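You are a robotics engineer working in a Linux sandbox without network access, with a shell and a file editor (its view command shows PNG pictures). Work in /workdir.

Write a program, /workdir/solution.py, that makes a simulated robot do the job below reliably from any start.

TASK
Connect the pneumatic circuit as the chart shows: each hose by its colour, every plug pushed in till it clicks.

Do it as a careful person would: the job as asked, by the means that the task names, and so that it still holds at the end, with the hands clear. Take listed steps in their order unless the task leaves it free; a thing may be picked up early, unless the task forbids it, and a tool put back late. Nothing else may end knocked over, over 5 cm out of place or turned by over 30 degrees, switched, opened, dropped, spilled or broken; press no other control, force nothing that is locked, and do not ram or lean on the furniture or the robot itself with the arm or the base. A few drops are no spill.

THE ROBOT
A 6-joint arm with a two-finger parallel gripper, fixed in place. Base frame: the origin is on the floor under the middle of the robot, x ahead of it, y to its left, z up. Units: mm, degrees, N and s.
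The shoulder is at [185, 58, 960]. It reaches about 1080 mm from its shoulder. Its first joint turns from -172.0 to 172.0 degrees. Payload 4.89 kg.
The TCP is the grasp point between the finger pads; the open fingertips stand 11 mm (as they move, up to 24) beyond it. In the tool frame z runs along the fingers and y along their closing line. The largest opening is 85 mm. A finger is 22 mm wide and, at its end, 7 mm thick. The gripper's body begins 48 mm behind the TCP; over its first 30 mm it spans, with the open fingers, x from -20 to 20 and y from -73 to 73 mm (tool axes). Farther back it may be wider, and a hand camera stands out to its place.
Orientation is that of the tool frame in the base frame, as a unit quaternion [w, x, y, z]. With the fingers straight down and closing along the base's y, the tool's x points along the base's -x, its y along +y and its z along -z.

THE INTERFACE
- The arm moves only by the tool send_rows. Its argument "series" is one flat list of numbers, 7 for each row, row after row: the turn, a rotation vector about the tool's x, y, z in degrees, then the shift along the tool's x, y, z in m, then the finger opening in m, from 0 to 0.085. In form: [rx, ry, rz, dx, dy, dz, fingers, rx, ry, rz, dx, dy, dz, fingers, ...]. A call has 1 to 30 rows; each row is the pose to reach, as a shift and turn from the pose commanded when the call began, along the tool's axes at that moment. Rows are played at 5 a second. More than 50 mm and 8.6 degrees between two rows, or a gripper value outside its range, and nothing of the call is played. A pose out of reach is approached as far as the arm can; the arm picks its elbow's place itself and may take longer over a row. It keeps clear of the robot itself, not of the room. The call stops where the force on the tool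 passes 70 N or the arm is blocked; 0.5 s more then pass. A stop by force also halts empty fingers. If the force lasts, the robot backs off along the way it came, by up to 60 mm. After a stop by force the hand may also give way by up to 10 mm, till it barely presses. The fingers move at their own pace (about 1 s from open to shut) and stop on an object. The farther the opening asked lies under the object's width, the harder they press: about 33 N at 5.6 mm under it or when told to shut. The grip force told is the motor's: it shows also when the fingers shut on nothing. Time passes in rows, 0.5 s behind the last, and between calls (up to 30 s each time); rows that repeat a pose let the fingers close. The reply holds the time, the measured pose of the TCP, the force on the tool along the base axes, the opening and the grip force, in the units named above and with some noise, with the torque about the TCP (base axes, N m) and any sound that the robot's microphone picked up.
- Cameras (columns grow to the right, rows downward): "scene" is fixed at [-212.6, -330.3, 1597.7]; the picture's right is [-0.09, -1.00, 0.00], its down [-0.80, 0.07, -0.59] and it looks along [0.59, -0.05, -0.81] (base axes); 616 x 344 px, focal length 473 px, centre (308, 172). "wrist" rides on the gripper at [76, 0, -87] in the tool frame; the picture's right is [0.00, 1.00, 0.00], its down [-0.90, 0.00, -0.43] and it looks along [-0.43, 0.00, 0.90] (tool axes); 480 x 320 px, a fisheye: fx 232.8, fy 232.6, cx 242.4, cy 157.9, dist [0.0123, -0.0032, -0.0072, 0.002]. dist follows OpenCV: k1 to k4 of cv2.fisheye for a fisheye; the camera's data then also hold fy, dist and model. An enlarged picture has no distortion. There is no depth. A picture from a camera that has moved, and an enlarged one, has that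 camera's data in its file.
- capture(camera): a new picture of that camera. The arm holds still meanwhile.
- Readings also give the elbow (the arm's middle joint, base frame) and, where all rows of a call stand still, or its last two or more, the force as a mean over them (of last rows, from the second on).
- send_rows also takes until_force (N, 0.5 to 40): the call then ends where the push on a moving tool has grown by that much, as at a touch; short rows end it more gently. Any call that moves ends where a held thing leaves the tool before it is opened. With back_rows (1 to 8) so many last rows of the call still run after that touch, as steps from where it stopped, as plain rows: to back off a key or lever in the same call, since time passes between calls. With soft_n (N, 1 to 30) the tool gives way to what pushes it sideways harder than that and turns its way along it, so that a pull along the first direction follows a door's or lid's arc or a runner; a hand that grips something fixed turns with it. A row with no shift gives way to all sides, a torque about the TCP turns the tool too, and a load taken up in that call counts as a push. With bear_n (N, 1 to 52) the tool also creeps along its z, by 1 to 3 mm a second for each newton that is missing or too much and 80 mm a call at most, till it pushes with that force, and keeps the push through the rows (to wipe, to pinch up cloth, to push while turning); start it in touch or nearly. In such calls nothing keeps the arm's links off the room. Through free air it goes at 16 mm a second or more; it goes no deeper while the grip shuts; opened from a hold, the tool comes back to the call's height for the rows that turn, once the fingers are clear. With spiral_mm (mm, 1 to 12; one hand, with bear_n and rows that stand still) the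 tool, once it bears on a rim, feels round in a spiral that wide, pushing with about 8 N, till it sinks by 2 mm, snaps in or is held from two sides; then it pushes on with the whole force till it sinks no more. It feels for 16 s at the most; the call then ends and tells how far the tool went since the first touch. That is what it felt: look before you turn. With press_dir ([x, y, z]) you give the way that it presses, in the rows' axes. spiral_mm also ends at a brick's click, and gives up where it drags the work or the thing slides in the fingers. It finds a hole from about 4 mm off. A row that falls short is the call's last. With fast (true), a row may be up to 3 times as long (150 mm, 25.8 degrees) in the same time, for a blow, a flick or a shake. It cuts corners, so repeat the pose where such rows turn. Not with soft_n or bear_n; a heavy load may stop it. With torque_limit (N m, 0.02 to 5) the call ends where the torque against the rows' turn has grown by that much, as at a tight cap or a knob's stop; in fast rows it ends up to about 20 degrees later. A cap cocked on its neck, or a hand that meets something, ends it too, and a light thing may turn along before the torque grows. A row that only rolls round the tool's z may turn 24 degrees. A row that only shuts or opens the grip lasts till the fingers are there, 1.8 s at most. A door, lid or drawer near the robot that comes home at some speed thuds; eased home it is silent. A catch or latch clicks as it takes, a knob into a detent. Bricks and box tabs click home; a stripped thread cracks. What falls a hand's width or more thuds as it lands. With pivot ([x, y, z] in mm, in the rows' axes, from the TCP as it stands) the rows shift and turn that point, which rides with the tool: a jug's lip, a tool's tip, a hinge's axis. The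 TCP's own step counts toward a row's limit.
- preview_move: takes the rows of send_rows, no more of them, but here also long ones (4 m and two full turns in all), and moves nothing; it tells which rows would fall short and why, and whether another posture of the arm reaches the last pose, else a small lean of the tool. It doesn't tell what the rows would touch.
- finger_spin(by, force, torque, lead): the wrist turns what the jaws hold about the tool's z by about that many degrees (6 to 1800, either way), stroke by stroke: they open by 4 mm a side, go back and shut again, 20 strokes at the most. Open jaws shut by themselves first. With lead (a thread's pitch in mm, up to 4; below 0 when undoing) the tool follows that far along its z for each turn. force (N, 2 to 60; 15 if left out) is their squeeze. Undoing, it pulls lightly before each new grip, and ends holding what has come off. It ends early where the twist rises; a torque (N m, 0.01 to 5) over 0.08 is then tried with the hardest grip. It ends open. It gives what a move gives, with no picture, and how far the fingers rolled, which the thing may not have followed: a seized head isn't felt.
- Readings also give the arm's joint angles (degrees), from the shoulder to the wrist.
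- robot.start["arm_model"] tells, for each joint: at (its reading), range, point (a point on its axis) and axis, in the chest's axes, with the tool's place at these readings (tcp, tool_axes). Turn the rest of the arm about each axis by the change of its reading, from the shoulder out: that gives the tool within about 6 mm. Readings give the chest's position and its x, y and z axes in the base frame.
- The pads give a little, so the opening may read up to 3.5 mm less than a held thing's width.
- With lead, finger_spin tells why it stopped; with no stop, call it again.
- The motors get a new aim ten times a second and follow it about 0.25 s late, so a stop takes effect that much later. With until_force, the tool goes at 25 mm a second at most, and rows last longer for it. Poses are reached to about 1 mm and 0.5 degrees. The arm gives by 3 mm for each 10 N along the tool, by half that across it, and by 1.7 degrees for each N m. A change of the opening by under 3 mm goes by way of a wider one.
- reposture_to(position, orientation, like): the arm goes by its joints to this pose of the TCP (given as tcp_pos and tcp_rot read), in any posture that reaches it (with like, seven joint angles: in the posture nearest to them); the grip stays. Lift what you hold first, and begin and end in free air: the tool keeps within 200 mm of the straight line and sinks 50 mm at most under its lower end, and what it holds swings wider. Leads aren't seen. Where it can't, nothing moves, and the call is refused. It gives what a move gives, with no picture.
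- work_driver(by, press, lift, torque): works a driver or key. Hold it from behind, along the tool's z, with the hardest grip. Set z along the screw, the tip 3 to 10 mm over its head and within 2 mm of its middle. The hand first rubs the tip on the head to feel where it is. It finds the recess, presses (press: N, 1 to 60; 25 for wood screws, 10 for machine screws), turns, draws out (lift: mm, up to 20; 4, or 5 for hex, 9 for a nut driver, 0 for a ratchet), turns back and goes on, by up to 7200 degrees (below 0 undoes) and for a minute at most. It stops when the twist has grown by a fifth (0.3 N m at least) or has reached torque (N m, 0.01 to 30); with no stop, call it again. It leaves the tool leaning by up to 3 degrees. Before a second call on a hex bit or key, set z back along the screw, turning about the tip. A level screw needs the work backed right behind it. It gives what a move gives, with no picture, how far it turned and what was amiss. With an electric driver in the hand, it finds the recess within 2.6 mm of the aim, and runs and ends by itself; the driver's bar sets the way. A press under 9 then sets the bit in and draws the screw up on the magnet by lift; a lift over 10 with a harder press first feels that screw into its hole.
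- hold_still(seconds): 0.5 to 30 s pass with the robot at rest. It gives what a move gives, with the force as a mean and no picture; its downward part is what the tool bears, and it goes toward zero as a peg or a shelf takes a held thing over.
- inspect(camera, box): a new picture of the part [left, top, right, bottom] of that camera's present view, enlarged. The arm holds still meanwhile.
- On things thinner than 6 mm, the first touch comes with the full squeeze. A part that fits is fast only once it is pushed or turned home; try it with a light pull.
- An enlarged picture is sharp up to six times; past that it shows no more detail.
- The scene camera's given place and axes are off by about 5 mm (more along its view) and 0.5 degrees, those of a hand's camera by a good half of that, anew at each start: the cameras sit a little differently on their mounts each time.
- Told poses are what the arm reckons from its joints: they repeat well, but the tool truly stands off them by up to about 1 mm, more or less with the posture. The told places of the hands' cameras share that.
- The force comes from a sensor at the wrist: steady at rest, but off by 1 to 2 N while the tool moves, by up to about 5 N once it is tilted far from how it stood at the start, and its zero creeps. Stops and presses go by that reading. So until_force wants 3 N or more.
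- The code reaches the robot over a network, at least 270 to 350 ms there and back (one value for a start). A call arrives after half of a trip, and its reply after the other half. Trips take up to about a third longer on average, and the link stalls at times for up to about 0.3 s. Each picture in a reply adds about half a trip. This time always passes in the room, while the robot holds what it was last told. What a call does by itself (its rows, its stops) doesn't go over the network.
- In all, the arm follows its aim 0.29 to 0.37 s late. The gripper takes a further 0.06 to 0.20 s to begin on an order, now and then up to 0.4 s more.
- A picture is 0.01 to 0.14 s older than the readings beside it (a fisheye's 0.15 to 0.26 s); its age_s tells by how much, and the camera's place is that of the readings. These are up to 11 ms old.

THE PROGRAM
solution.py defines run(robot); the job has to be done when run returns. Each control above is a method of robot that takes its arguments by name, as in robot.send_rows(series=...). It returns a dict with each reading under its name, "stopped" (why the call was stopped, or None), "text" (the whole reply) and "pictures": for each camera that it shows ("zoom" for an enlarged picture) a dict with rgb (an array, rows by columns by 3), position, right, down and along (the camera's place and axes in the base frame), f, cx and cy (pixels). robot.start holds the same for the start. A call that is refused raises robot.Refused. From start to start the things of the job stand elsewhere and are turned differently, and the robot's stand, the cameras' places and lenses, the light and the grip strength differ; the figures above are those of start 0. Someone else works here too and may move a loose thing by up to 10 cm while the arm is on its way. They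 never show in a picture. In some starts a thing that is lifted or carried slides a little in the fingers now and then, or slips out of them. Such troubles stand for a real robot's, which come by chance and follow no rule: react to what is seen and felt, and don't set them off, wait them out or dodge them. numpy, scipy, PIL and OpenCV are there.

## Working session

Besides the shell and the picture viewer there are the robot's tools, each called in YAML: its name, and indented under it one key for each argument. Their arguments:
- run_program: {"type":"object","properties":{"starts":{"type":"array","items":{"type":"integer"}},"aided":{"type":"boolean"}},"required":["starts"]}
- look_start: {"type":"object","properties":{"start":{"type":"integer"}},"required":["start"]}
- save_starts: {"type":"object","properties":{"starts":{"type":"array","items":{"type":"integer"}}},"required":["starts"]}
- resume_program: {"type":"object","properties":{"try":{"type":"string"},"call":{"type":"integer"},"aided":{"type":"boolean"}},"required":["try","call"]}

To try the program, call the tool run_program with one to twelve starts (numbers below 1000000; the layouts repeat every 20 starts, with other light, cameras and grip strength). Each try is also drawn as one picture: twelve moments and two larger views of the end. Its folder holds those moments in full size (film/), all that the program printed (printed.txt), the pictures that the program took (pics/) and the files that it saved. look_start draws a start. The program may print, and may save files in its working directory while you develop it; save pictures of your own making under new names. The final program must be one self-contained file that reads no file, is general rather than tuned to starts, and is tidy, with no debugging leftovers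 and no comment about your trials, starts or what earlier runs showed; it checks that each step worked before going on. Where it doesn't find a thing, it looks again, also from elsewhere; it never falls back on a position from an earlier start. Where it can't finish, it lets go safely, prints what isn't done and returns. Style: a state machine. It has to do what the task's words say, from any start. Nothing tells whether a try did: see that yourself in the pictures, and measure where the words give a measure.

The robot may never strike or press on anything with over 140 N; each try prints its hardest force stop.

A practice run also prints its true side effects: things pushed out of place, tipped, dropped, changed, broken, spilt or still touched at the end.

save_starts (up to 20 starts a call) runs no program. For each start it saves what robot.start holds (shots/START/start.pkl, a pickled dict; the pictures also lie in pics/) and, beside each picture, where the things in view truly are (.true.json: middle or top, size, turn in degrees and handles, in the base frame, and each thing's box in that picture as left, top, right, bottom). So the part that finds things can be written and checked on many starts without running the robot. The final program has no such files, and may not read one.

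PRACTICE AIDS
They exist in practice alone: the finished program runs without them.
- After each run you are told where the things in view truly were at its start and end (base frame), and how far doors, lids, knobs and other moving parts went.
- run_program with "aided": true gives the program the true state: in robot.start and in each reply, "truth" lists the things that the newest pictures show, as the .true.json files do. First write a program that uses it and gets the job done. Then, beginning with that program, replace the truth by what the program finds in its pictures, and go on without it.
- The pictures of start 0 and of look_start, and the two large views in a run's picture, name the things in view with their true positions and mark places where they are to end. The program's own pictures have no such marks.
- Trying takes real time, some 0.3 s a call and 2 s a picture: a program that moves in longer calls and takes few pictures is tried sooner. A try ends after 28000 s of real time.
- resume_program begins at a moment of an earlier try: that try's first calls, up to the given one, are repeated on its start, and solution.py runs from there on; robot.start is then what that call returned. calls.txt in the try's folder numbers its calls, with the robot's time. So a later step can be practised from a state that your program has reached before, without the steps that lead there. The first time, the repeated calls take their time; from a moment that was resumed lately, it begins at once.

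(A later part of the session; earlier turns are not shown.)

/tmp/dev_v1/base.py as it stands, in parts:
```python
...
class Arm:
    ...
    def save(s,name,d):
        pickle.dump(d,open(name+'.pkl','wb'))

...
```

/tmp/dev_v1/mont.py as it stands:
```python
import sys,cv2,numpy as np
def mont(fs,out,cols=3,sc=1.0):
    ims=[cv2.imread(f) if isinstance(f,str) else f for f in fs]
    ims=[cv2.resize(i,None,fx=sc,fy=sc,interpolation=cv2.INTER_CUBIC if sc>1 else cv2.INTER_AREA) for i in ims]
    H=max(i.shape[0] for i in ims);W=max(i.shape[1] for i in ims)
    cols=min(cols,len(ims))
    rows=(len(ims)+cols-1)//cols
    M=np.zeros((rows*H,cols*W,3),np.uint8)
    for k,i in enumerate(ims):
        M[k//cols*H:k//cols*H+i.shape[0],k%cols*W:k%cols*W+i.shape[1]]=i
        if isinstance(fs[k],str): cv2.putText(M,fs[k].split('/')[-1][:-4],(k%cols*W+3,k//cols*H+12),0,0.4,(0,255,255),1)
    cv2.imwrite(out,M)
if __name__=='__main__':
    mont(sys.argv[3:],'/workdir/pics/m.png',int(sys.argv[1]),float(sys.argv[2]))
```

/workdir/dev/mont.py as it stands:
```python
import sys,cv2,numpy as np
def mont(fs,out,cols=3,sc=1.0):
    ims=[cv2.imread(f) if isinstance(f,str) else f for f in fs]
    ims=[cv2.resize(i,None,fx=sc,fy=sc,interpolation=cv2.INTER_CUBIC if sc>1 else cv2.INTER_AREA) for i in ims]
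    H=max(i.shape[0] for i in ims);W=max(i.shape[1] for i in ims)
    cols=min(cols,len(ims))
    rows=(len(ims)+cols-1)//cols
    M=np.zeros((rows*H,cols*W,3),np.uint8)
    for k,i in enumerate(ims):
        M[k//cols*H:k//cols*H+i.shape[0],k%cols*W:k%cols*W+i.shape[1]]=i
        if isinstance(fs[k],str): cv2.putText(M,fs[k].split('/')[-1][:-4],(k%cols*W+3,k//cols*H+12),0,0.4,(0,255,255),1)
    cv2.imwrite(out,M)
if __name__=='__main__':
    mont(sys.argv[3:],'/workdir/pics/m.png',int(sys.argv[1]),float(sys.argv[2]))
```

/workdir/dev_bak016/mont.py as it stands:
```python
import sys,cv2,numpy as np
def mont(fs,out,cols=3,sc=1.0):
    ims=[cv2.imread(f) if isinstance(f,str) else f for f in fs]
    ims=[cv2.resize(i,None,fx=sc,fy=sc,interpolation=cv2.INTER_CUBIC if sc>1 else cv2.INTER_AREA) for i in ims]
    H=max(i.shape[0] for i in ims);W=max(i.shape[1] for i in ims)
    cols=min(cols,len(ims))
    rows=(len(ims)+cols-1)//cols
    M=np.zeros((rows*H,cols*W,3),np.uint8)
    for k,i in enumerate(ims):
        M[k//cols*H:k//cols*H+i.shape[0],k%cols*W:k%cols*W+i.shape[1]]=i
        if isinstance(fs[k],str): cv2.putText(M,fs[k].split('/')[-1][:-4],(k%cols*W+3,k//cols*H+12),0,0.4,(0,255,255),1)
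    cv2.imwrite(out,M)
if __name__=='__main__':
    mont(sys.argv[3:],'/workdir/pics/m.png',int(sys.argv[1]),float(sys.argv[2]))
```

```bash
cd /workdir; sed -n 1,545p solution.py
```

```text
"""Connects the hoses of a pneumatic training board as its chart shows.

Lengths are in mm, angles in degrees. Once the board is found, all places are in the board's
frame: origin on the table under the AIR port, x along the valve, y toward the chart, z up.
"""
import itertools
from collections import Counter
from dataclasses import dataclass

import cv2
import numpy as np
from numpy.lib.stride_tricks import sliding_window_view
from scipy.ndimage import map_coordinates
from scipy.optimize import least_squares
from scipy.sparse.csgraph import dijkstra
from scipy.spatial import cKDTree
from scipy.spatial.transform import Rotation

UP = np.array([0.0, 0.0, 1.0])
FRONT = -90.0  # heading from the board toward the table's front edge

# The training board and its bench.
PORTS = {name: np.array(place, float) for name, place in {
    "AIR": (0, 0, 54), "P": (120, 0, 54), "A": (175, 0, 54), "B": (230, 0, 54),
    "OUT": (13, 90, 54), "IN": (97, 90, 54), "PUSH": (23, 185, 64), "PULL": (207, 185, 64)}.items()}
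PORT_PLACES = np.array(list(PORTS.values()))
RING_RADIUS = 8.45
SLOT_PITCH = 50.0
BOXES = np.array([
    [(-65, -75, 0), (315, 225, 20)],  # plate
    [(-34, -37, 20), (37, 23, 54)],  # supply
    [(91, -37, 20), (259, 23, 54)],  # valve
    [(259, -19, 25), (284, 5, 49)],  # valve button
    [(-9, 58, 20), (119, 106, 54)],  # throttle
    [(46, 77, 54), (64, 95, 72)],  # throttle knob
    [(5, 150, 20), (225, 200, 64)],  # cylinder
    [(225, 164, 30), (302, 186, 52)],  # piston rod
], float)
CLUTTER = np.array([
    [(583, -95, 0), (800, 300, 55)],  # wash tub
    [(400, 390, 0), (860, 560, 70)],  # cartons along the back
], float)
TABLE_LEFT, TABLE_RIGHT, TABLE_FRONT, TABLE_BACK = -320.0, 585.0, -130.0, 450.0
WALL = -340.0

# The chart leans back behind the board and shows it at about full size; its frame lies in its lower edge.
CHART_PLACE = np.array([100.0, 350.0, 120.0])
CHART_SLOPE = np.array([0.0, 0.5, 0.866])
CHART_DOTS = np.array([(x - 125, 0, 0) + (0.9 * y + 62.5) * CHART_SLOPE for x, y, _ in PORT_PLACES])
CHART_BOX = np.array([(-210, 0, 0), (210, 193, 265)], float)

# Hoses and plugs; places along a plug are counted from the middle of its body toward its tip.
HOSE_LENGTH = 340.0
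PLUG_RADIUS, PLUG_FACE, PLUG_TIP, PLUG_TAIL = 7.0, 11.0, 20.5, -21.0
PLUG_FLANKS = [(18, 2.7), (15.5, 2.7), (13, 2.7), (9.5, 6.85), (7, 6.85), (-9, 6.85),
               (-12, 6.25), (-14, 5.1), (-16, 4.5), (-18.5, 4.5)]  # place and radius
PLUG_RIMS = [(20.5, 1.5, 3), (11, 6.6, 11), (-11, 6.85, 5),
             (-15, 4.5, 5), (-19.6, 4.5, 5), (-21, 3.9, 3)]  # place, radius and weight

TRAVEL_HEIGHT = 290.0  # above the arches of connected hoses
HUB = np.array([130.0, 40.0, TRAVEL_HEIGHT])  # free air over the board
CAMERA = np.array([76.3, 0.0, -86.7])  # in the tool frame
CLEAR_SIGHT = np.array([-0.139, 0.0, 0.990])  # middle of the view that the fingers leave free


class Setback(Exception):
    """A step did not work; the state machine recovers and looks again."""


# ---------------------------------------------------------------- geometry

def norm(v):
    return np.linalg.norm(v, axis=-1)


def unit(v):
    v = np.asarray(v, float)
    return v / np.maximum(norm(v), 1e-9)[..., None]


def level(heading):
    """The horizontal unit vector of a heading."""
    a = np.radians(heading)
    return np.stack([np.cos(a), np.sin(a), np.zeros_like(a)], -1)


def heading_of(v):
    return np.degrees(np.arctan2(v[..., 1], v[..., 0]))


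def wrap(angle):
    return (angle + 180.0) % 360.0 - 180.0


def turn(rotvec):
    return Rotation.from_rotvec(rotvec, degrees=True).as_matrix()


def angle_between(a, b):
    return np.degrees(np.arccos(np.clip((unit(a) * unit(b)).sum(-1), -1, 1)))


def ramp(x, zero, one):
    return np.clip((x - zero) / (one - zero), 0.0, 1.0)


def at_least(point, height):
    return np.maximum(point, [-np.inf, -np.inf, height])


def attitude(heading, pitch=0.0, roll=0.0):
    """Tool axes: fingers down, camera toward the heading, then fingers swung toward it by pitch."""
    heading, pitch, roll = np.broadcast_arrays(heading, pitch, roll)
    swing = turn(np.stack([roll, -pitch, 0 * roll], -1))
    return turn(heading[..., None] * UP) @ swing @ np.diag([1.0, -1.0, -1.0])


def attitude_angles(axes):
    """The inverse of attitude."""
    swing = unit(np.cross(-UP, axes[:, 2])) * angle_between(-UP, axes[:, 2])
    heading = heading_of(turn(-swing) @ axes[:, 0])
    local = turn(-heading * UP) @ swing
    return np.array([heading, -local[1], local[0]])


def viewpoint(target, eye, heading):
    """The tool pose that has its camera at the eye and the target clear of the fingers."""
    sight = unit(np.subtract(target, eye))
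    axes = attitude(heading)
    now = axes @ CLEAR_SIGHT
    axes = turn(unit(np.cross(now, sight)) * angle_between(now, sight)) @ axes
    return eye - axes @ CAMERA, axes


def box_distance(points, low, high):
    beyond = np.maximum(low - points, points - high)
    return norm(np.maximum(beyond, 0)) + np.minimum(beyond.max(-1), 0)


def ground_height(points):
    """Height of the table or the part of the board under each point."""
    xy = np.asarray(points)[..., None, :2]
    over = ((xy >= BOXES[:, 0, :2]) & (xy <= BOXES[:, 1, :2])).all(-1)
    return (over * BOXES[:, 1, 2]).max(-1)


def free_run(origin, directions):
    """How far rays go before they meet the board or the table."""
    d = np.where(np.abs(directions) < 1e-9, 1e-9, directions)
    run = np.where(d[..., 2] < 0, -origin[2] / d[..., 2], 1e5)
    for low, high in BOXES:
        a, b = (low - origin) / d, (high - origin) / d
        near, far = np.minimum(a, b).max(-1), np.maximum(a, b).min(-1)
        run = np.where((near < far) & (near > 0), np.minimum(run, near), run)
    return run


# ---------------------------------------------------------------- arm

FREE_RANGES = np.array([(-108, 180), (-180, 180), (12, 160), (-180, 250), (23, 147), (-180, 180)])  # clear of the body
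CALL_ROWS = 30
BRISK = np.ones(2) / 2
STEADY = np.convolve(np.ones(5), np.ones(6)) / 30  # averages over the swing of a hanging hose


class Arm:
    """Kinematics and motion of the arm in a chosen upright frame."""

    def __init__(self, robot):
        self.robot = robot
        self.origin, self.yaw = np.zeros(3), 0.0
        self.camera_error = np.zeros(6)
        model = robot.start["arm_model"]
        points, sideways = np.array(model["point"]), np.array(model["axis"][1])
        flat = points - np.outer(points @ sideways, sideways)
        self.shoulder = points[0] + robot.start["chest position"]
        self.upper, self.fore = norm(flat[3] - flat[1]), norm(flat[4] - flat[3])
        self.offsets = (points - points[0]) @ sideways
        self.neck, self.reach = np.abs(model["axis"][5:] @ (model["tcp"] - points[5]))
        self.limits = np.clip(np.delete(model["range"], 2, 0), FREE_RANGES[:, :1], FREE_RANGES[:, 1:])
        self.jaws = 85.0
        self.clicked = False
        self.note(robot.start)
        self.aim = self.pos, self.axes
        self.camera_offset = robot.start["pictures"]["wrist"]["position"] - self.pos - self.axes @ CAMERA

    def note(self, reply):
        self.reply = reply
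        w, x, y, z = reply["tcp_rot"]
        back = turn(-self.yaw * UP)
        self.pos = back @ (reply["tcp_pos"] - self.origin)
        self.axes = back @ Rotation.from_quat([x, y, z, w]).as_matrix()
        self.force = back @ reply.get("mean force", reply["wrist_force"])
        self.opening = reply["opening"]
        self.clicked |= "snap" in str(reply.get("heard"))

    def shift_frame(self, origin, yaw):
        """Goes over to a frame that is given in the present one."""
        back = turn(-yaw * UP)
        self.origin = self.origin + turn(self.yaw * UP) @ origin
        self.yaw += yaw
        self.shoulder = back @ (self.shoulder - origin)
        self.aim = back @ (self.aim[0] - origin), back @ self.aim[1]
        self.note(self.reply)

    def solve(self, pos, axes):
        """Joint angles (NaN out of reach) and the links as (start, end, radius), for many poses."""
        z = axes[..., 2]
        wrist = pos - self.reach * z
        out = wrist - self.shoulder
        with np.errstate(invalid="ignore"):
            bearing = heading_of(out) - np.degrees(np.arcsin(self.offsets[6] / norm(out[..., :2])))
            ahead, side = level(bearing), level(bearing + 90)
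            neck = unit(np.cross(z, side))
            knee = wrist - self.neck * neck
            far, high = ((knee - self.shoulder) * ahead).sum(-1), (knee - self.shoulder)[..., 2]
            bend = np.arccos((far ** 2 + high ** 2 - self.upper ** 2 - self.fore ** 2)
                             / (2 * self.upper * self.fore))
        lean = np.arctan2(far, high) - np.arctan2(self.fore * np.sin(bend), self.upper + self.fore * np.cos(bend))
        nod = lean + bend + np.arctan2(neck[..., 2], (neck * ahead).sum(-1))
        roll = np.arctan2(-(axes[..., 1] * neck).sum(-1), -(axes[..., 0] * neck).sum(-1))
        joints = np.stack([wrap(bearing + self.yaw), *np.degrees([lean, bend, nod]),
                           angle_between(z, side), -np.degrees(roll)], -1)
        top = self.shoulder + self.upper * (np.sin(lean)[..., None] * ahead + np.cos(lean)[..., None] * UP)
        cuff = knee + (self.offsets[4] - self.offsets[6]) * side
        links = {
            "wrist 3": (wrist + 100 * z, wrist - 20 * z, 43),
            "wrist 2": (wrist, knee - 20 * neck, 43),
            "wrist 1": (knee, cuff - 20 * side, 43),
            "forearm": (cuff, top + self.offsets[3] * side, 45),
            "upper arm": (self.shoulder + self.offsets[1] * side, top + self.offsets[1] * side, 60),
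        }
        return joints, links

    def ease(self, pos, axes):
        """How far poses are from the joints' limits, the stand and folding onto the arm; under 0 is too near."""
        joints, links = self.solve(pos, axes)
        spare = np.minimum(joints - self.limits[:, 0], self.limits[:, 1] - joints).min(-1) - 3
        cuff = links["forearm"][0] - self.shoulder
        spare = np.minimum(spare, joints[..., 0] + 105 - 5 * ramp(cuff[..., 2], 380, 460))
        spare = np.minimum(spare, np.maximum(cuff[..., 2] + 75, norm(cuff[..., :2]) - 300) / 2)
        upper = np.linspace(*links["upper arm"][:2], 8, axis=-2)
        for name in ("wrist 3", "wrist 2"):
            balls = np.linspace(*links[name][:2], 3, axis=-2)
            gap = norm(balls[..., None, :] - upper[..., None, :, :]).min((-1, -2))
            spare = np.minimum(spare, (gap - 135) / 3)
        return np.nan_to_num(spare, nan=-100.0)

    def angles(self, pos, axes):
        """Heading, pitch and roll of a pose, the heading unwound as the last joint has it."""
        angles = attitude_angles(axes)
        joints, _ = self.solve(pos, axes)
        wound = np.nan_to_num(joints[0] - self.yaw - joints[5] + 180)
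        angles[0] = wound + wrap(angles[0] - wound)
        return angles

    def route(self, poses, pace=44.0, blend=BRISK, start=None):
        """Rows from the start or the present aim through the poses; each call of them begins and ends softly."""
        knots = [np.r_[pos, self.angles(pos, axes)] for pos, axes in [start or self.aim, *poses]]
        steps = [knots[0]]
        for a, b in zip(knots, knots[1:]):
            swing = abs(b[3] - a[3]) * 0.25 + norm(b[3:] - a[3:])
            steps += list(np.linspace(a, b, int(max(norm(b[:3] - a[:3]) / pace, swing / 8.0)) + 2)[1:])
        spare = len(blend) - 1
        calls = [np.pad(steps[first:first + CALL_ROWS - spare + 1], [(spare - 1, spare), (0, 0)], "edge")
                 for first in range(0, len(steps) - 1, CALL_ROWS - spare)]
        rows = np.vstack([sliding_window_view(call, len(blend), axis=0) @ blend for call in calls])
        return rows[:, :3], attitude(*rows[:, 3:].T)

    def play(self, places, attitudes, jaws=None, **guards):
        """Sends rows. Returns whether a guard ended them early; any other stop is a setback."""
        self.jaws = self.jaws if jaws is None else jaws
        for first in range(0, len(places), CALL_ROWS):
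            pos, axes = places[first:first + CALL_ROWS], attitudes[first:first + CALL_ROWS]
            start, frame = self.aim
            rows = np.column_stack([Rotation.from_matrix(frame.T @ axes).as_rotvec(degrees=True),
                                    (pos - start) @ frame / 1000, np.full(len(pos), self.jaws / 1000)])
            self.note(self.robot.send_rows(series=rows.ravel().tolist(), **guards))
            self.aim = pos[-1], axes[-1]
            short = "approached as far as" in self.reply["text"]
            if self.reply["stopped"] or short:
                self.aim = self.pos, self.axes
                if short or not guards or "left the tool" in self.reply["stopped"]:
                    raise Setback(f"a move ended early ({self.reply['stopped'] or 'out of reach'})")
                return True
        return False

    def slide(self, goal, pace=25.0, rest=0, jaws=None, **guards):
        """Goes straight to the goal without turning, and stays there for rest rows."""
        start, axes = self.aim
        places = np.linspace(start, goal, int(norm(goal - start) / pace) + 2)[1:]
        places = np.vstack([places, np.tile(goal, (rest, 1))])
        return self.play(places, np.tile(axes, (len(places), 1, 1)), jaws, **guards)

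    def settle(self, pos, axes):
        """Goes to a pose nearby, in free air, and takes out what the reading is off by."""
        for _ in range(3):
            self.aim = self.pos, self.axes
            if norm(self.pos - pos) > 0.4 or np.abs(self.axes - axes).max() > 0.02:
                self.play(*self.route([(pos, axes)] * 2, pace=12.0))
        self.aim = self.pos, self.axes

    def view(self, picture, camera="wrist"):
        if camera == "wrist":
            return View(picture, self.origin + self.camera_offset, self.yaw, self.camera_error)
        return View(picture, self.origin, self.yaw, np.zeros(6))

    def capture(self, camera="wrist"):
        return self.view(self.robot.capture(camera=camera)["pictures"][camera], camera)

    def enlarge(self, camera, pixel, half):
        height, width = self.robot.start["pictures"][camera]["rgb"].shape[:2]
        half = min(half, height / 2 - 1)
        x, y = np.clip(pixel, half, [width - half, height - half])
        box = [int(round(v)) for v in (x - half, y - half, x + half, y + half)]
        return self.view(self.robot.inspect(camera=camera, box=box)["pictures"]["zoom"], camera)

    def zoom(self, target, radius):
        """An enlarged wrist picture of what lies within the radius of the target."""
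        lens = self.view(self.robot.start["pictures"]["wrist"])
        local = self.axes.T @ (target - self.pos) - CAMERA
        pixel = lens.pixels(np.array([[0, 1, 0], [-0.903, 0, -0.429], [-0.429, 0, 0.903]]) @ local)
        return self.enlarge("wrist", pixel, max(36.0, lens.focal[0] * np.arctan(radius / norm(local))))


# ---------------------------------------------------------------- pictures

COLOURS = ("orange", "black", "blue", "red")
HUES = {"red": (-4, 17), "orange": (23.5, 10.5), "yellow": (47, 13), "green": (130, 25), "blue": (215, 25)}


class View:
    """A picture with its camera, in the arm's present frame."""

    def __init__(self, picture, origin, yaw, error):
        back = turn(-yaw * UP)
        left, _, right = np.linalg.svd(np.column_stack([picture[k] for k in ("right", "down", "along")]))
        axes = back @ left @ right
        self.pos = back @ (picture["position"] - origin) + axes @ error[:3]
        self.axes = axes @ turn(error[3:])
        self.focal = np.array([picture["f"], picture.get("fy", picture["f"])])
        self.centre = np.array([picture["cx"], picture["cy"]]) - 0.5
        self.bulge = picture.get("dist")
        self.rgb = picture["rgb"]
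        self.maps = {}

    def bent(self, angle):
        return 1 + sum(k * angle ** (2 * n + 2) for n, k in enumerate(self.bulge))

    def pixels(self, local):
        if self.bulge is None:
            return local[..., :2] / np.maximum(local[..., 2:], 1e-3) * self.focal + self.centre
        off = norm(local[..., :2]) + 1e-9
        angle = np.arctan2(off, local[..., 2])
        return local[..., :2] * (angle * self.bent(angle) / off)[..., None] * self.focal + self.centre

    def project(self, points):
        return self.pixels((points - self.pos) @ self.axes)

    def rays(self, pixels):
        xy = (np.asarray(pixels, float) - self.centre) / self.focal
        if self.bulge is not None:
            off = norm(xy) + 1e-9
            angle = off / self.bent(off / self.bent(off))
            xy = xy * (np.tan(angle) / off)[..., None]
        return unit(np.concatenate([xy, np.ones_like(xy[..., :1])], -1)) @ self.axes.T

    def on_level(self, pixels, height):
        rays = self.rays(pixels)
        return self.pos + rays * ((height - self.pos[2]) / rays[..., 2])[..., None]

    def scale(self, point):
        """Pixels per mm at a point."""
        offset = point - self.pos
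        return self.focal[0] / (offset @ self.axes[:, 2] if self.bulge is None else norm(offset))

    def contains(self, pixels, border=2):
        return ((pixels >= border) & (pixels < np.array(self.rgb.shape[1::-1]) - border)).all(-1)

    def balanced(self):
        """The picture, smoothed, with its grey surfaces made neutral and of brightness 1."""
        if "balanced" not in self.maps:
            image = cv2.GaussianBlur(self.rgb.astype(np.float32), (0, 0), 0.7)
            some = image[::4, ::4].reshape(-1, 3)
            top = some.max(1)
            grey = some[(np.ptp(some, axis=1) < 0.36 * top) & (top > 0.4 * np.percentile(top, 85)) & (top < 245)]
            self.maps["balanced"] = image / (np.median(grey, 0) if len(grey) > 50 else 128.0)
        return self.maps["balanced"]

    def tint(self, colour):
        """The saturation of each pixel that has the colour's hue."""
        if colour not in self.maps:
            hue, saturation, value = cv2.split(cv2.cvtColor(self.balanced(), cv2.COLOR_RGB2HSV))
            middle, spread = HUES[colour]
            near = ramp(np.abs(wrap(hue - middle)), spread + 1.5, spread - 1.5)
            self.maps[colour] = near * saturation * value / (value + 0.08)
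        return self.maps[colour]

    def blackness(self, scale):
        """0 to 1: dark patches up to a plug's width and dark lines of a hose's, their highlights aside."""
        value = self.balanced().max(-1) + 0.02
        found = np.zeros_like(value)
        for highlight, width, grey, black in ((6, 30, 0.56, 0.38), (1.5, 9, 0.75, 0.52)):
            matt = cv2.morphologyEx(value, cv2.MORPH_OPEN, disc(highlight * scale))
            around = cv2.morphologyEx(matt, cv2.MORPH_CLOSE, np.ones_like(disc(width * scale)))
            found = np.maximum(found, ramp(matt / around, grey, black) * ramp(matt, grey + 0.05, black + 0.05))
        return found * ramp(np.max([self.tint(colour) for colour in HUES], 0), 0.45, 0.3)

    def likeness(self, colour, scale):
        """0 to 1: how much each pixel looks like a hose, a plug or a dot of the colour."""
        return self.blackness(scale) if colour == "black" else ramp(self.tint(colour), 0.15, 0.5)

    def colours(self, pixels):
        return np.stack([sample(plane, pixels) for plane in np.moveaxis(self.balanced(), -1, 0)], -1)


def disc(diameter):
    size = int(diameter) // 2 * 2 + 1
    return cv2.getStructuringElement(cv2.MORPH_ELLIPSE, (size, size))


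def sample(image, pixels):
    return map_coordinates(image, [pixels[..., 1], pixels[..., 0]], order=1, mode="nearest")


def blobs(mask, least=1, most=np.inf):
    """Middles and areas of a mask's patches, the largest first."""
    _, _, stats, middles = cv2.connectedComponentsWithStats(mask.astype(np.uint8))
    areas = stats[1:, cv2.CC_STAT_AREA]
    keep = [k for k in np.argsort(-areas) if least <= areas[k] <= most]
    return middles[1:][keep], areas[keep]


def find_rings(view):
    """Pixels of the middles of all whole blue rings."""
    outlines, nesting = cv2.findContours((view.tint("blue") > 0.25).astype(np.uint8),
                                         cv2.RETR_CCOMP, cv2.CHAIN_APPROX_NONE)
    found = []
    for k, outline in enumerate(outlines):
        if nesting[0, k, 3] < 0 and len(outline) > 14:
            middle, (a, b), _ = cv2.fitEllipse(outline)
            if min(a, b) > 0.4 * max(a, b) and abs(cv2.contourArea(outline) / (np.pi * a * b / 4) - 1) < 0.08:
                found.append((-a * b, *middle))
    return np.array(sorted(found)[:20]).reshape(-1, 3)[:, 1:]


def placed(model, pose):
    """Model points moved by a pose (x, y, z, yaw)."""
    return model @ turn(pose[3] * UP).T + pose[:3]


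def match_pattern(view, pixels, model, heights, slack):
    """The upright pose that puts most model points on marks in the picture, and their count."""
    best = (0.0, 0, None)
    if len(pixels) < 4:
        return None, 0
    shape = model[:, 0] + 1j * model[:, 1]
    first, second = np.triu_indices(len(model), 1)
    sides = shape[second] - shape[first]
    for height in heights:
        spots = view.on_level(pixels[None], height + model[:, 2:])
        spots = spots[..., 0] + 1j * spots[..., 1]
        seen = spots[second][:, None, :] - spots[first][:, :, None]
        fits = (np.abs(np.abs(seen) - np.abs(sides)[:, None, None]) < slack / 2) & (np.abs(seen) > 150)
        pair, a, b = np.nonzero(fits)
        if len(pair) == 0:
            continue
        spin = np.exp(1j * np.angle(seen[pair, a, b] / sides[pair]))
        shift = spots[first[pair], a] - spin * shape[first[pair]]
        miss = np.abs((shift[:, None] + spin[:, None] * shape)[..., None] - spots).min(-1)
        score = np.maximum(0, 1 - (miss / slack) ** 2).sum(1)
        k = score.argmax()
        if score[k] > best[0]:
            pose = np.array([shift[k].real, shift[k].imag, height, np.degrees(np.angle(spin[k]))])
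            best = (score[k], int((miss[k] < slack).sum()), pose)
    return best[2], best[1]


def board_pose(view):
    """The pose of the board if the picture shows the pattern of its ports."""
    heights = np.arange(view.pos[2] - 1400, view.pos[2] - 150, 8.0)
    pose, count = match_pattern(view, find_rings(view), PORT_PLACES, heights, 7.0)
    if count < 6:
        return None
    beside_air = placed(PORTS["AIR"] + 18 * level(np.array([0.0, 90.0, 180.0])), pose)
    return pose if sample(view.tint("yellow"), view.project(beside_air)).mean() > 0.2 else None


def board_hints(view):
    """Pixels and sizes of green patches with a yellow one beside them, as throttle and supply are."""
    greens, green_areas = blobs(view.tint("green") > 0.3, 20)
    yellows, yellow_areas = blobs(view.tint("yellow") > 0.45, 12)
    hints = []
    for green, area in zip(greens[:6], green_areas):
        if ((norm(yellows - green) < 3.5 * np.sqrt(area)) & (yellow_areas < 4 * area)).any():
            hints.append((green, 3.5 * np.sqrt(area)))
    return hints


def fit_board(views):
    """The board's pose and the camera's mounting error that best explain the rings in the views."""
    sightings = []
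    for view in views:
        rings = find_rings(view)
        pose, count = match_pattern(view, rings, PORT_PLACES, np.arange(-48.0, 49, 6), 6.0)
        if count >= 4:
            ports = placed(PORT_PLACES, pose)
            gaps = norm(view.project(ports)[:, None] - rings) / view.scale(ports)[:, None]
            whole = gaps.min(1) < 5
            sightings.append((view, PORT_PLACES[whole], rings[gaps.argmin(1)[whole]]))
    if not sightings:
        raise Setback("the board's ports are not in view")

    def misfit(x):
        parts = [view.pixels(((placed(ports, x[:4]) - view.pos) @ view.axes - x[4:7]) @ turn(x[7:])) - rings
                 for view, ports, rings in sightings]
        return np.r_[np.concatenate(parts).ravel(), 0.1 * x[4:7], x[7:]]

    fit = least_squares(misfit, np.zeros(10), loss="soft_l1", f_scale=0.5)
    if np.median(np.abs(fit.fun)) > 1.0:
        raise Setback("the ports in view do not fit the board")
    return fit.x[:4], fit.x[4:]


def read_chart(view):
    """The chart's pose, and the two ports that it gives each colour (None where that is unclear)."""
    scale = view.scale(CHART_PLACE)
    dots = [blobs(cv2.erode((view.likeness(colour, scale) > 0.5).astype(np.uint8), disc(8 * scale)),
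                  2, 150 * scale ** 2)[0][:12] for colour in COLOURS]
    pose, count = match_pattern(view, np.vstack(dots), CHART_DOTS, [0.0], 12.0)
    if count < 5 or abs(pose[3]) > 60:
        return None, None
    patches = view.project(placed(CHART_DOTS, pose))[:, None] + 3 * scale * level(np.arange(0, 360, 45.0))[:, :2]
    votes = np.array([sample(view.likeness(colour, scale), patches).mean(1) for colour in COLOURS])
    circuit = {colour: [port for port, vote in zip(PORTS, votes.T) if vote.argmax() == k and vote[k] > 0.4]
               for k, colour in enumerate(COLOURS)}
    return pose, circuit if all(len(ports) == 2 for ports in circuit.values()) else None


# ---------------------------------------------------------------- hoses and plugs

@dataclass(eq=False)
class Plug:
    """A plug by the middle of its body and the direction of its tip."""
    centre: np.ndarray
```

```bash
cd /workdir; sed -n 1240,1640p solution.py
```

```text
TRIES_PER_HOSE, TRIES = 12, 30


class Job:
    """The state machine: each state is a method that returns the next one."""

    def __init__(self, robot):
        self.arm = Arm(robot)
        self.room = Room(self.arm)
        self.circuit = None  # the two ports of each colour
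        self.colour = None  # of the hose in work
        self.place = BOARD_MIDDLE  # where its loose plug was last known to be
        self.plan = None
        self.grasp = None  # while something is lifted
        self.setbacks = Counter()  # by colour
        self.misses = 0  # grasps in a row that took no plug
        self.pinched = []  # places where the fingers have closed on a hose, or tried to
        self.idle = 0.0  # what the upward force reads without a load

    def go(self, *poses, jaws=None, **manner):
        self.arm.play(*self.room.way(list(poses), **manner), jaws)

    def look(self, target, distance, radius):
        """Looks at a place from three sides and notes the hoses and plugs there."""
        views = []
        for pose in self.room.viewpoints(target, distance, twist=40.0 * self.setbacks[self.colour]):
            self.go(pose, jaws=85.0)
            views.append(self.arm.zoom(target, radius))
        self.room.update(views, target)
        return views

    def free_ports(self, colour):
        return [port for port in self.circuit[colour] if port not in self.room.seated]

    def anchor(self):
        """The place of the port that the hose in work is already plugged into, or None."""
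        return next((PORTS[port] for port in self.circuit[self.colour] if port in self.room.seated), None)

    def loose_plugs(self):
        anchor = self.anchor()
        plugs = [plug for plug in self.room.plugs if plug.colour == self.colour
                 and (anchor is None or norm(plug.centre - anchor) < HOSE_LENGTH + 30)]
        return plugs[:len(self.free_ports(self.colour))]

    def best_plan(self, plugs):
        plans = [plan_for(self.room, plug, self.circuit[self.colour]) for plug in plugs]
        return min(filter(None, plans), key=lambda plan: plan.cost - 5 * plan.grasp.plug.score, default=None)

    def pinch_near(self, end):
        return pinch_for(self.room, self.colour, end, self.anchor(), self.pinched)

    def come_over(self, grasp):
        self.go(*((approach(grasp.pos, grasp.axes, height), grasp.axes) for height in (160, 25)), jaws=grasp.jaws)
        self.arm.aim = self.arm.pos, self.arm.axes

    def lower(self, goal):
        """Goes down to the goal, or to just short of whatever the hand meets first."""
        arm = self.arm
        near = goal + 4 * unit(arm.pos - goal)
        if arm.slide(near, pace=5.0, until_force=7.0) or arm.slide(goal, pace=1.0, until_force=6.0):
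            arm.slide(arm.pos + 0.8 * UP, rest=1)

    def let_go(self, retreat):
        """Opens the fingers, draws them back so far and rises."""
        arm = self.arm
        self.grasp = None
        arm.slide(arm.aim[0], jaws=max(arm.jaws, RELEASE_JAWS))
        arm.aim = arm.pos, arm.axes
        back = arm.pos - retreat * arm.axes[:, 2]
        poses = [(place, arm.axes) for place in (back, back + 80 * UP, at_least(back + 80 * UP, TRAVEL_HEIGHT))]
        poses = [pose for pose in poses if self.room.gaps(*pose, arm.jaws).min() > 0 and arm.ease(*pose) > -5]
        if poses and arm.pos[2] < TRAVEL_HEIGHT:
            arm.play(*arm.route(poses, pace=15.0))

    def set_down(self):
        """Lowers whatever the fingers hold to what is under it, and lets go."""
        arm = self.arm
        ground = np.r_[arm.aim[0][:2], ground_height(arm.pos) + 31]
        if arm.jaws == 0 and arm.opening > 1 and arm.pos[2] > ground[2] + 10:
            self.lower(ground)
        self.let_go(0)

    def push(self, force, depth):
        """Pushes down in small steps till the force is felt or the tool has sunk so far; less once it has clicked."""
        arm = self.arm
        for _ in range(15):
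            if arm.force[2] - self.idle > (min(force, SEATING_FORCE) if arm.clicked else force) or arm.pos[2] < depth:
                break
            arm.slide(arm.aim[0] - 2.5 * UP, pace=1.3, rest=2)

    def is_home(self):
        """Whether the plug that is being pushed has clicked and stays put under a light pull."""
        arm = self.arm
        limit = arm.pos[2] + 0.8
        for _ in range(10):
            load = arm.force[2] - self.idle
            if not arm.clicked or load < -TUG_FORCE or arm.pos[2] > limit:
                break
            arm.slide(arm.aim[0] + (0.4 + ARM_GIVE * max(load, 0)) * UP, pace=2.0, rest=2)
        home = arm.clicked and arm.pos[2] <= limit
        arm.slide(np.r_[arm.aim[0][:2], arm.pos[2] - 1.5], pace=4.0)
        return home

    # The states.

    def find_board(self):
        """Finds the board in either camera, raising and turning the hand to see more if need be."""
        arm = self.arm
        start, heading = arm.aim[0], attitude_angles(arm.aim[1])[0]
        aside = unit(np.cross(UP, start - arm.shoulder))
        glances = [(start + 70 * UP + shift * aside, attitude(heading + swing, -15.0))
                   for shift, swing in ((0, 0), (80, 90), (80, 180), (-80, -90), (-80, 0))]
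        for glance in [None] + [glance for glance in glances if arm.ease(*glance) > 0]:
            if glance:
                arm.play(*arm.route([glance]), until_force=12.0)
            for camera in ("wrist", "scene"):
                view = arm.capture(camera)
                closer = (arm.enlarge(camera, *hint) for hint in board_hints(view))
                for pose in map(board_pose, itertools.chain([view], closer)):
                    if pose is not None:
                        arm.shift_frame(pose[:3], pose[3])
                        return self.calibrate
        raise Setback("the board is not in view")

    def calibrate(self):
        """Measures the board's place and the camera's mounting from several sides."""
        self.arm.camera_error = np.zeros(6)
        views = []
        for eye in CALIBRATION_EYES:
            pose = viewpoint(BOARD_MIDDLE, eye, heading_of(eye - BOARD_MIDDLE))
            if self.room.allows(*pose, 85.0, 15.0):
                self.go(pose)
                views.append(self.arm.zoom(BOARD_MIDDLE - [0, 20, 0], 170))
        pose, self.arm.camera_error = fit_board(views)
        self.arm.shift_frame(pose[:3], pose[3])
        return self.study_chart

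    def study_chart(self):
        for eye in CHART_EYES:
            self.go(viewpoint(CHART_PLACE, eye, FRONT), jaws=85.0)
            pose, circuit = read_chart(self.arm.zoom(CHART_PLACE, 270))
            if circuit:
                self.room.chart, self.circuit = pose, circuit
                return self.survey
        raise Setback("the chart cannot be read")

    def survey(self):
        for zone in SIDE_ZONES:
            self.look(zone, 440, 215)
        return self.choose

    def choose(self):
        """Takes up the next hose; one that is begun comes first, one that keeps failing last."""
        colours = [colour for colour in COLOURS if self.free_ports(colour) and self.setbacks[colour] < TRIES_PER_HOSE]
        if not colours or sum(self.setbacks.values()) >= TRIES:
            return self.finish
        self.colour = min(colours, key=lambda colour: (self.setbacks[colour] // 5, len(self.free_ports(colour))))
        plugs = self.loose_plugs()
        if not plugs:
            return self.search
        plan = self.best_plan(plugs) if len(plugs) > 1 else None
        self.place = (plan.grasp.plug if plan else plugs[0]).centre
        return self.examine

    def search(self):
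        """Looks over the bench, from the last known place outward, till a plug of the hose shows."""
        anchor = self.anchor()
        for zone in sorted(SEARCH_ZONES, key=lambda zone: norm((zone - self.place)[:2])):
            if anchor is None or norm(zone - anchor) < HOSE_LENGTH + 100:
                self.look(zone, 420, 205)
                if self.loose_plugs():
                    return self.choose
        return self.pinch_hose

    def examine(self):
        """Looks closely at the plug and plans its way into a port."""
        among_hoses = any(norm(PORTS[port] - self.place) < 130 for port in self.room.seated)
        self.look(self.place, 350 if among_hoses else 280, 100)
        plugs = [plug for plug in self.loose_plugs() if norm((plug.centre - self.place)[:2]) < 75]
        if not plugs:
            raise Setback(f"no {self.colour} plug lies where it was expected")
        self.plan = self.best_plan(plugs)
        if self.plan is None or self.misses >= 2:
            return self.pinch_hose
        grasp = self.plan.grasp
        pinch = self.pinch_near(grasp.plug.at(PLUG_TAIL)) if grasp.cost > 7 else None
        return self.pinch_hose if pinch and pinch.cost < grasp.cost else self.pick_up

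    def pick_up(self):
        arm, grasp = self.arm, self.plan.grasp
        plug = grasp.plug
        self.misses += 1
        self.come_over(grasp)
        view = arm.zoom(plug.centre, 45)
        likeness = view.likeness(self.colour, view.scale(plug.centre))
        seen = fit_plug([view], [likeness], self.colour, plug.centre, plug.axis)
        if seen.score > 0.6 * plug.score:
            plug.centre = view.on_level(view.project(seen.centre), plug.centre[2])
        elif sample(likeness, view.project(plug.at(np.arange(-10, 11.0)))).mean() < 0.3:
            raise Setback(f"the {self.colour} plug is no longer where it was")
        self.lower(grasp.pos)
        arm.slide(arm.aim[0], rest=1, jaws=0.0)
        if abs(arm.opening - 2 * PLUG_RADIUS) > 1.5:
            raise Setback(f"the fingers did not close on the {self.colour} plug")
        self.grasp, self.misses = grasp, 0
        self.room.forget(self.colour)
        return self.carry

    def carry(self):
        arm = self.arm
        for leg in self.plan.legs:
            arm.play(*arm.route(leg, pace=36.0, blend=STEADY))
            if arm.opening < 2 * PLUG_RADIUS - 2:
                raise Setback(f"the {self.colour} plug has slipped")
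        return self.line_up

    def line_up(self):
        """Sees how the plug sits in the fingers and sets it upright over the port's ring."""
        arm, plan, grasp = self.arm, self.plan, self.grasp
        port, fits, ring = PORTS[plan.port], [], None
        for height in (HOVER, HOVER + 20, HOVER + 45):
            arm.settle(*upright(grasp.held, port + height * UP, plan.heading))
            guess = grasp.held.carried(arm.pos, arm.axes)
            view = arm.zoom(guess.at(5), 38)
            fits.append(fit_held(view, guess, arm.axes[:, 1]).held_by(arm.pos, arm.axes))
            ring = ring_offset(view, plan.port, plan.heading) if height == HOVER else ring
            if fits[-1].score > 0.62:
                break
        held = max(fits, key=lambda fit: fit.score)
        if held.score < 0.54:
            raise Setback(f"the {self.colour} plug does not sit right in the fingers")
        held.centre[1] = 0.0 if ring is None else held.centre[1] + ring[1]
        if angle_between(held.axis, grasp.held.axis) < 5:
            held = Plug(held.at(PLUG_TIP) - PLUG_TIP * grasp.held.axis, grasp.held.axis)
        else:
            swings = np.arange(-90, 91, 15.0)
            costs = heading_costs(self.room, held, plan.port, plan.heading + swings, self.room.hose_cloud())
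            if costs.min() == np.inf:
                raise Setback(f"the {self.colour} plug has turned in the fingers")
            plan.heading += swings[np.argmin(costs + np.abs(swings) / 30)]
            self.go(*(upright(held, port + height * UP, plan.heading) for height in (80, 30)), pace=20.0)
        grasp.held = held
        return self.sweep if plan.sweeps else self.plug_in

    def sweep(self):
        """Brings the plug in low from one side, so that its body pushes away a hose that runs across the port."""
        arm, room, plan, held = self.arm, self.room, self.plan, self.grasp.held
        low, high = PORTS[plan.port] + 4 * UP, PORTS[plan.port] + 50 * UP
        for side, swing in SWEEPS[plan.sweeps - 1:]:
            heading = plan.heading + swing
            aside = 35 * level(heading + side)
            poses = [upright(held, tip, heading) for tip in (high + aside, low + aside, low - aside / 3, low)]
            rows = arm.route([upright(held, high, plan.heading), *poses], pace=8.0)
            if (room.allows(*rows, 14.0, 3.0).all()
                    and room.distance(held.carried(*rows).centre).min() > PLUG_RADIUS + 4
                    and heading_costs(room, held, plan.port, np.array([heading]), room.hose_cloud())[0] < np.inf):
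                arm.play(*rows)
                plan.heading = heading
                return self.plug_in
            plan.sweeps += 1
        raise Setback(f"the {self.colour} plug does not go home in {plan.port}")

    def plug_in(self):
        """Feels for the hole with the plug's tip and pushes it in."""
        arm, plan = self.arm, self.plan
        arm.settle(*upright(self.grasp.held, PORTS[plan.port] + 3 * UP, plan.heading))
        flush = PORTS[plan.port] - arm.axes @ self.grasp.held.at(PLUG_TIP)
        self.idle, arm.clicked = arm.force[2], False
        for probe in PROBES:
            above = flush + probe @ level(plan.heading + np.array([0.0, 90.0])) + 3 * UP
            if any(probe):
                arm.slide(above, pace=4.0)
            arm.slide(above - 8 * UP, pace=2.0, rest=2)
            self.push(6.5, flush[2] - 2.3)
            touch = arm.pos[2]
            if touch < flush[2] - 2.3 or arm.clicked:
                self.push(16.0, flush[2] - 12)
                if arm.pos[2] < touch - 1 or arm.clicked:
                    return self.try_plug
                flush[2] = arm.pos[2]
            arm.slide(above, pace=4.0)
        raise Setback(f"the {self.colour} plug does not enter {plan.port}")

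    def try_plug(self):
        """Tries the plug; what keeps one from going home is the fingers on the block, or else a hose under it."""
        arm, plan = self.arm, self.plan
        fingers_down = (arm.pos + arm.axes @ TOE - PORTS[plan.port])[2] < 0.5
        if self.is_home():
            return self.withdraw
        if fingers_down:
            return self.press_home
        plan.sweeps += 1
        arm.slide(arm.pos + 12 * UP, pace=2.0)
        return self.line_up

    def press_home(self):
        """Grips a plug that stands part way in from above by its ferrule, and pushes squarely on its shoulder."""
        arm, plan, plug = self.arm, self.plan, self.grasp.plug
        self.grasp = None
        arm.slide(arm.aim[0], jaws=RELEASE_JAWS)
        arm.aim = arm.pos, arm.axes
        neck, axes = PORTS[plan.port] + (31 + TOE[2]) * UP, attitude(plan.heading)
        arm.play(*arm.route([(neck, axes)], pace=5.0))
        arm.settle(neck, axes)
        arm.slide(arm.aim[0], rest=2)
        self.idle = arm.force[2]
        arm.slide(arm.aim[0], rest=2, jaws=0.0)
        self.grasp = Grasp(plug, Plug.seated_in(plan.port).held_by(neck, axes), axes, RELEASE_JAWS, 0.0)
        self.push(18.0, neck[2] - 10)
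        if not self.is_home():
            raise Setback(f"the {self.colour} plug did not click into {plan.port}")
        return self.withdraw

    def withdraw(self):
        self.let_go(35)
        self.room.seated[self.plan.port] = self.colour
        if self.plan.spot is None:
            return self.check_board
        self.place = self.plan.spot.centre
        self.look(self.place, 380, 180)
        return self.choose

    def check_board(self):
        """Sees that the plugs are still in, how the hoses stand, and where the chart is now."""
        room = self.room
        views = self.look(BOARD_MIDDLE, 470, 230)
        for port in [port for port in room.seated if looks_empty(views, port)]:
            self.setbacks[room.seated.pop(port)] += 1
        if len(room.seated) < len(PORTS):
            self.go(viewpoint(CHART_PLACE, CHART_EYES[-1], FRONT))
            pose, circuit = read_chart(self.arm.zoom(CHART_PLACE, 270))
            room.chart = pose if circuit == self.circuit else room.chart
        return self.choose

    def pinch_hose(self):
        """Takes a hose whose plug is hidden or hemmed in by the hose itself."""
        arm, room = self.arm, self.room
        self.setbacks[self.colour] += 1
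        self.misses = 0
        plugs, points = self.loose_plugs(), room.hoses[self.colour]
        if not plugs and len(points) == 0:
            raise Setback(f"the {self.colour} hose is nowhere in view")
        plug = min(plugs, key=lambda plug: norm(plug.centre - self.place), default=None)
        end = plug.at(PLUG_TAIL) if plug else loose_end(points, self.anchor())
        grasp = self.pinch_near(end)
        if grasp:
            self.look(grasp.pos - TOE[2] * UP, 330, 100)
            grasp = self.pinch_near(end)
        if grasp is None:
            raise Setback(f"the {self.colour} hose offers no hold")
        self.pinched.append(grasp.pos)
        self.come_over(grasp)
        self.lower(grasp.pos - 1.5 * UP)
        arm.slide(arm.aim[0], rest=1, jaws=0.0)
        if not 1 < arm.opening < 6:
            raise Setback(f"the fingers did not close on the {self.colour} hose")
        self.grasp = grasp
        room.forget(self.colour)
        return self.put_down

    def put_down(self):
        """Lays what the fingers hold out on a clear part of the table."""
        arm, grasp = self.arm, self.grasp
        self.grasp = None
        arm.slide(arm.aim[0] + 35 * UP, pace=5.0)
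        self.place, legs = putting_down(self.room, grasp, self.anchor())
        for leg in legs:
            arm.play(*arm.route(leg, pace=20.0), until_force=7.0)
        self.set_down()
        self.look(self.place, 420, 205)
        return self.choose

    def recover(self):
        """Frees the hand after a setback and looks again."""
        arm = self.arm
        if self.circuit is None:
            return self.find_board if self.setbacks[None] < 3 else None
        if self.grasp and arm.opening > 1:
            return self.put_down
        self.place = np.r_[arm.pos[:2], 20.0]
        self.set_down()
        self.look(self.place, 440, 215)
        return self.choose

    def finish(self):
        self.go((HUB + 110 * UP, attitude(FRONT)), jaws=85.0)


def run(robot):
    job = Job(robot)
    state = job.find_board
    while state and sum(job.setbacks.values()) < TRIES + 5:
        try:
            state = state()
        except (Setback, robot.Refused) as setback:
            print("Setback:", setback)
            job.setbacks[job.colour] += 1
            state = job.recover
    missing = [port for port in PORTS if port not in job.room.seated]
    print(f"Not done: no plug is in {', '.join(missing)}." if missing else "All eight plugs have clicked in.")
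```

```bash
cd /workdir; head -40 runs/037_start86/calls.txt | cut -c1-200
```

```text
1 0.2 s capture
2 0.7 s inspect
3 1.2 s capture
4 1.8 s inspect
5 2.2 s inspect
6 9.3 s send_rows
7 9.7 s capture
8 10.2 s capture
9 10.8 s inspect
10 11.3 s inspect
11 11.8 s capture
12 12.3 s capture
13 12.8 s inspect
14 13.3 s inspect
15 17.2 s send_rows
16 17.6 s capture
17 18.1 s capture
18 18.6 s inspect
19 19.1 s inspect
20 23.6 s send_rows
21 23.9 s capture
22 24.4 s inspect
23 24.9 s capture
24 25.4 s inspect
25 26.0 s inspect
26 30.3 s send_rows
27 30.6 s capture
28 31.1 s inspect
29 34.1 s send_rows
30 34.5 s inspect
31 38.2 s send_rows
32 38.5 s inspect
33 42.0 s send_rows
34 42.4 s inspect
35 45.9 s send_rows
36 46.2 s inspect
37 49.8 s send_rows
38 50.1 s inspect
39 52.6 s send_rows
40 53.0 s inspect
```

```bash
cd /workdir; python3 -c "
from PIL import Image, ImageDraw
import glob
fs=sorted(glob.glob('runs/037_start86/pics/*.png'))[:24]
W=400;H=270
im=Image.new('RGB',(W*5,H*5))
for k,f in enumerate(fs):
    i=Image.open(f).convert('RGB'); i.thumbnail((W,H)); ImageDraw.Draw(i).text((3,3),f.split('/')[-1],fill=(255,0,255)); im.paste(i,(k%5*W,k//5*H))
im.save('/tmp/s86.png')
"; sed -n 1,40p dev/off.py
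```

```text
import pickle,time,glob,sys,os
for f in sorted(glob.glob('/workdir/dev/p[0-9]_*.py'))+['/workdir/dev/hooks.py']: exec(compile(open(f).read(),f,'exec'))
from mont import mont
def log(*a): pass
class R: pass
def load(run):
    st,log=pickle.load(open(f'/workdir/runs/{run}/log.pkl','rb')); r=R(); r.start=st
    return Arm(r),log
def pics(log): return [(n,kw,list(d['pictures'].values())[0],d) for n,kw,d in log if d.get('pictures')]
def bgr(v): return v.rgb[:,:,::-1].copy()
def states(run): return pickle.load(open(f'/workdir/runs/{run}/states.pkl','rb'))
def loadc(run):
    a,log=load(run)
    if os.path.exists(f'/workdir/runs/{run}/cal.pkl'):
        o,y,e=pickle.load(open(f'/workdir/runs/{run}/cal.pkl','rb'))[:3]; a.shift_frame(o,y); a.camera_error=e; a.camera_offset*=0
    else: a.__dict__.update({k:v for k,v in states(run)[-1]['arm'].items() if k!='limits'})
    return a,log
def jobat(a,s):
    j=Job(a.robot); _restore(j,s); return j
def tob(a,p): return turn(-a.yaw*UP)@(np.array(p)-a.origin)
def tplugs(a,d): return [(t['name'].split()[0],tob(a,t['centre']),t['tilt'],wrap(t.get('yaw',0)+270-a.yaw)) for t in d.get('truth',[]) or [] if t['name'].endswith('plug')]
CB=dict(red=(255,0,255),blue=(255,255,0),orange=(0,255,0),black=(0,255,255))
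def draw(im,v,c,pts,plugs):
    for p,z in zip(v.project(pts),pts[:,2]-ground_height(pts)): cv2.circle(im,tuple(p.round().clip(-9,999).astype(int)),0 if z<12 else 1,CB[c],-1)
    for pl in plugs:
        a,b=v.project(pl.at(np.array([-21,21.]))).round().clip(-99,999).astype(int); cv2.arrowedLine(im,tuple(a),tuple(b),(255,255,255),1,tipLength=.25); cv2.putText(im,'%.2f'%pl.score,tuple(b),0,.4,(0,0,255))
def drawroom(v,room):
    im=bgr(v)
    for c in COLOURS: draw(im,v,c,room.hoses[c],[q for q in room.plugs if q.colour==c])
    return im
def vw(a,e): return a.view(list(e[2]['pictures'].values())[0],e[1]['camera'])
def at(a,lg,i):
    a.note([d for n,kw,d in lg[:i+1] if 'tcp_pos' in d][-1])
def label(im,t): cv2.putText(im,t,(4,22),0,.75,(0,255,255),2); return im
```

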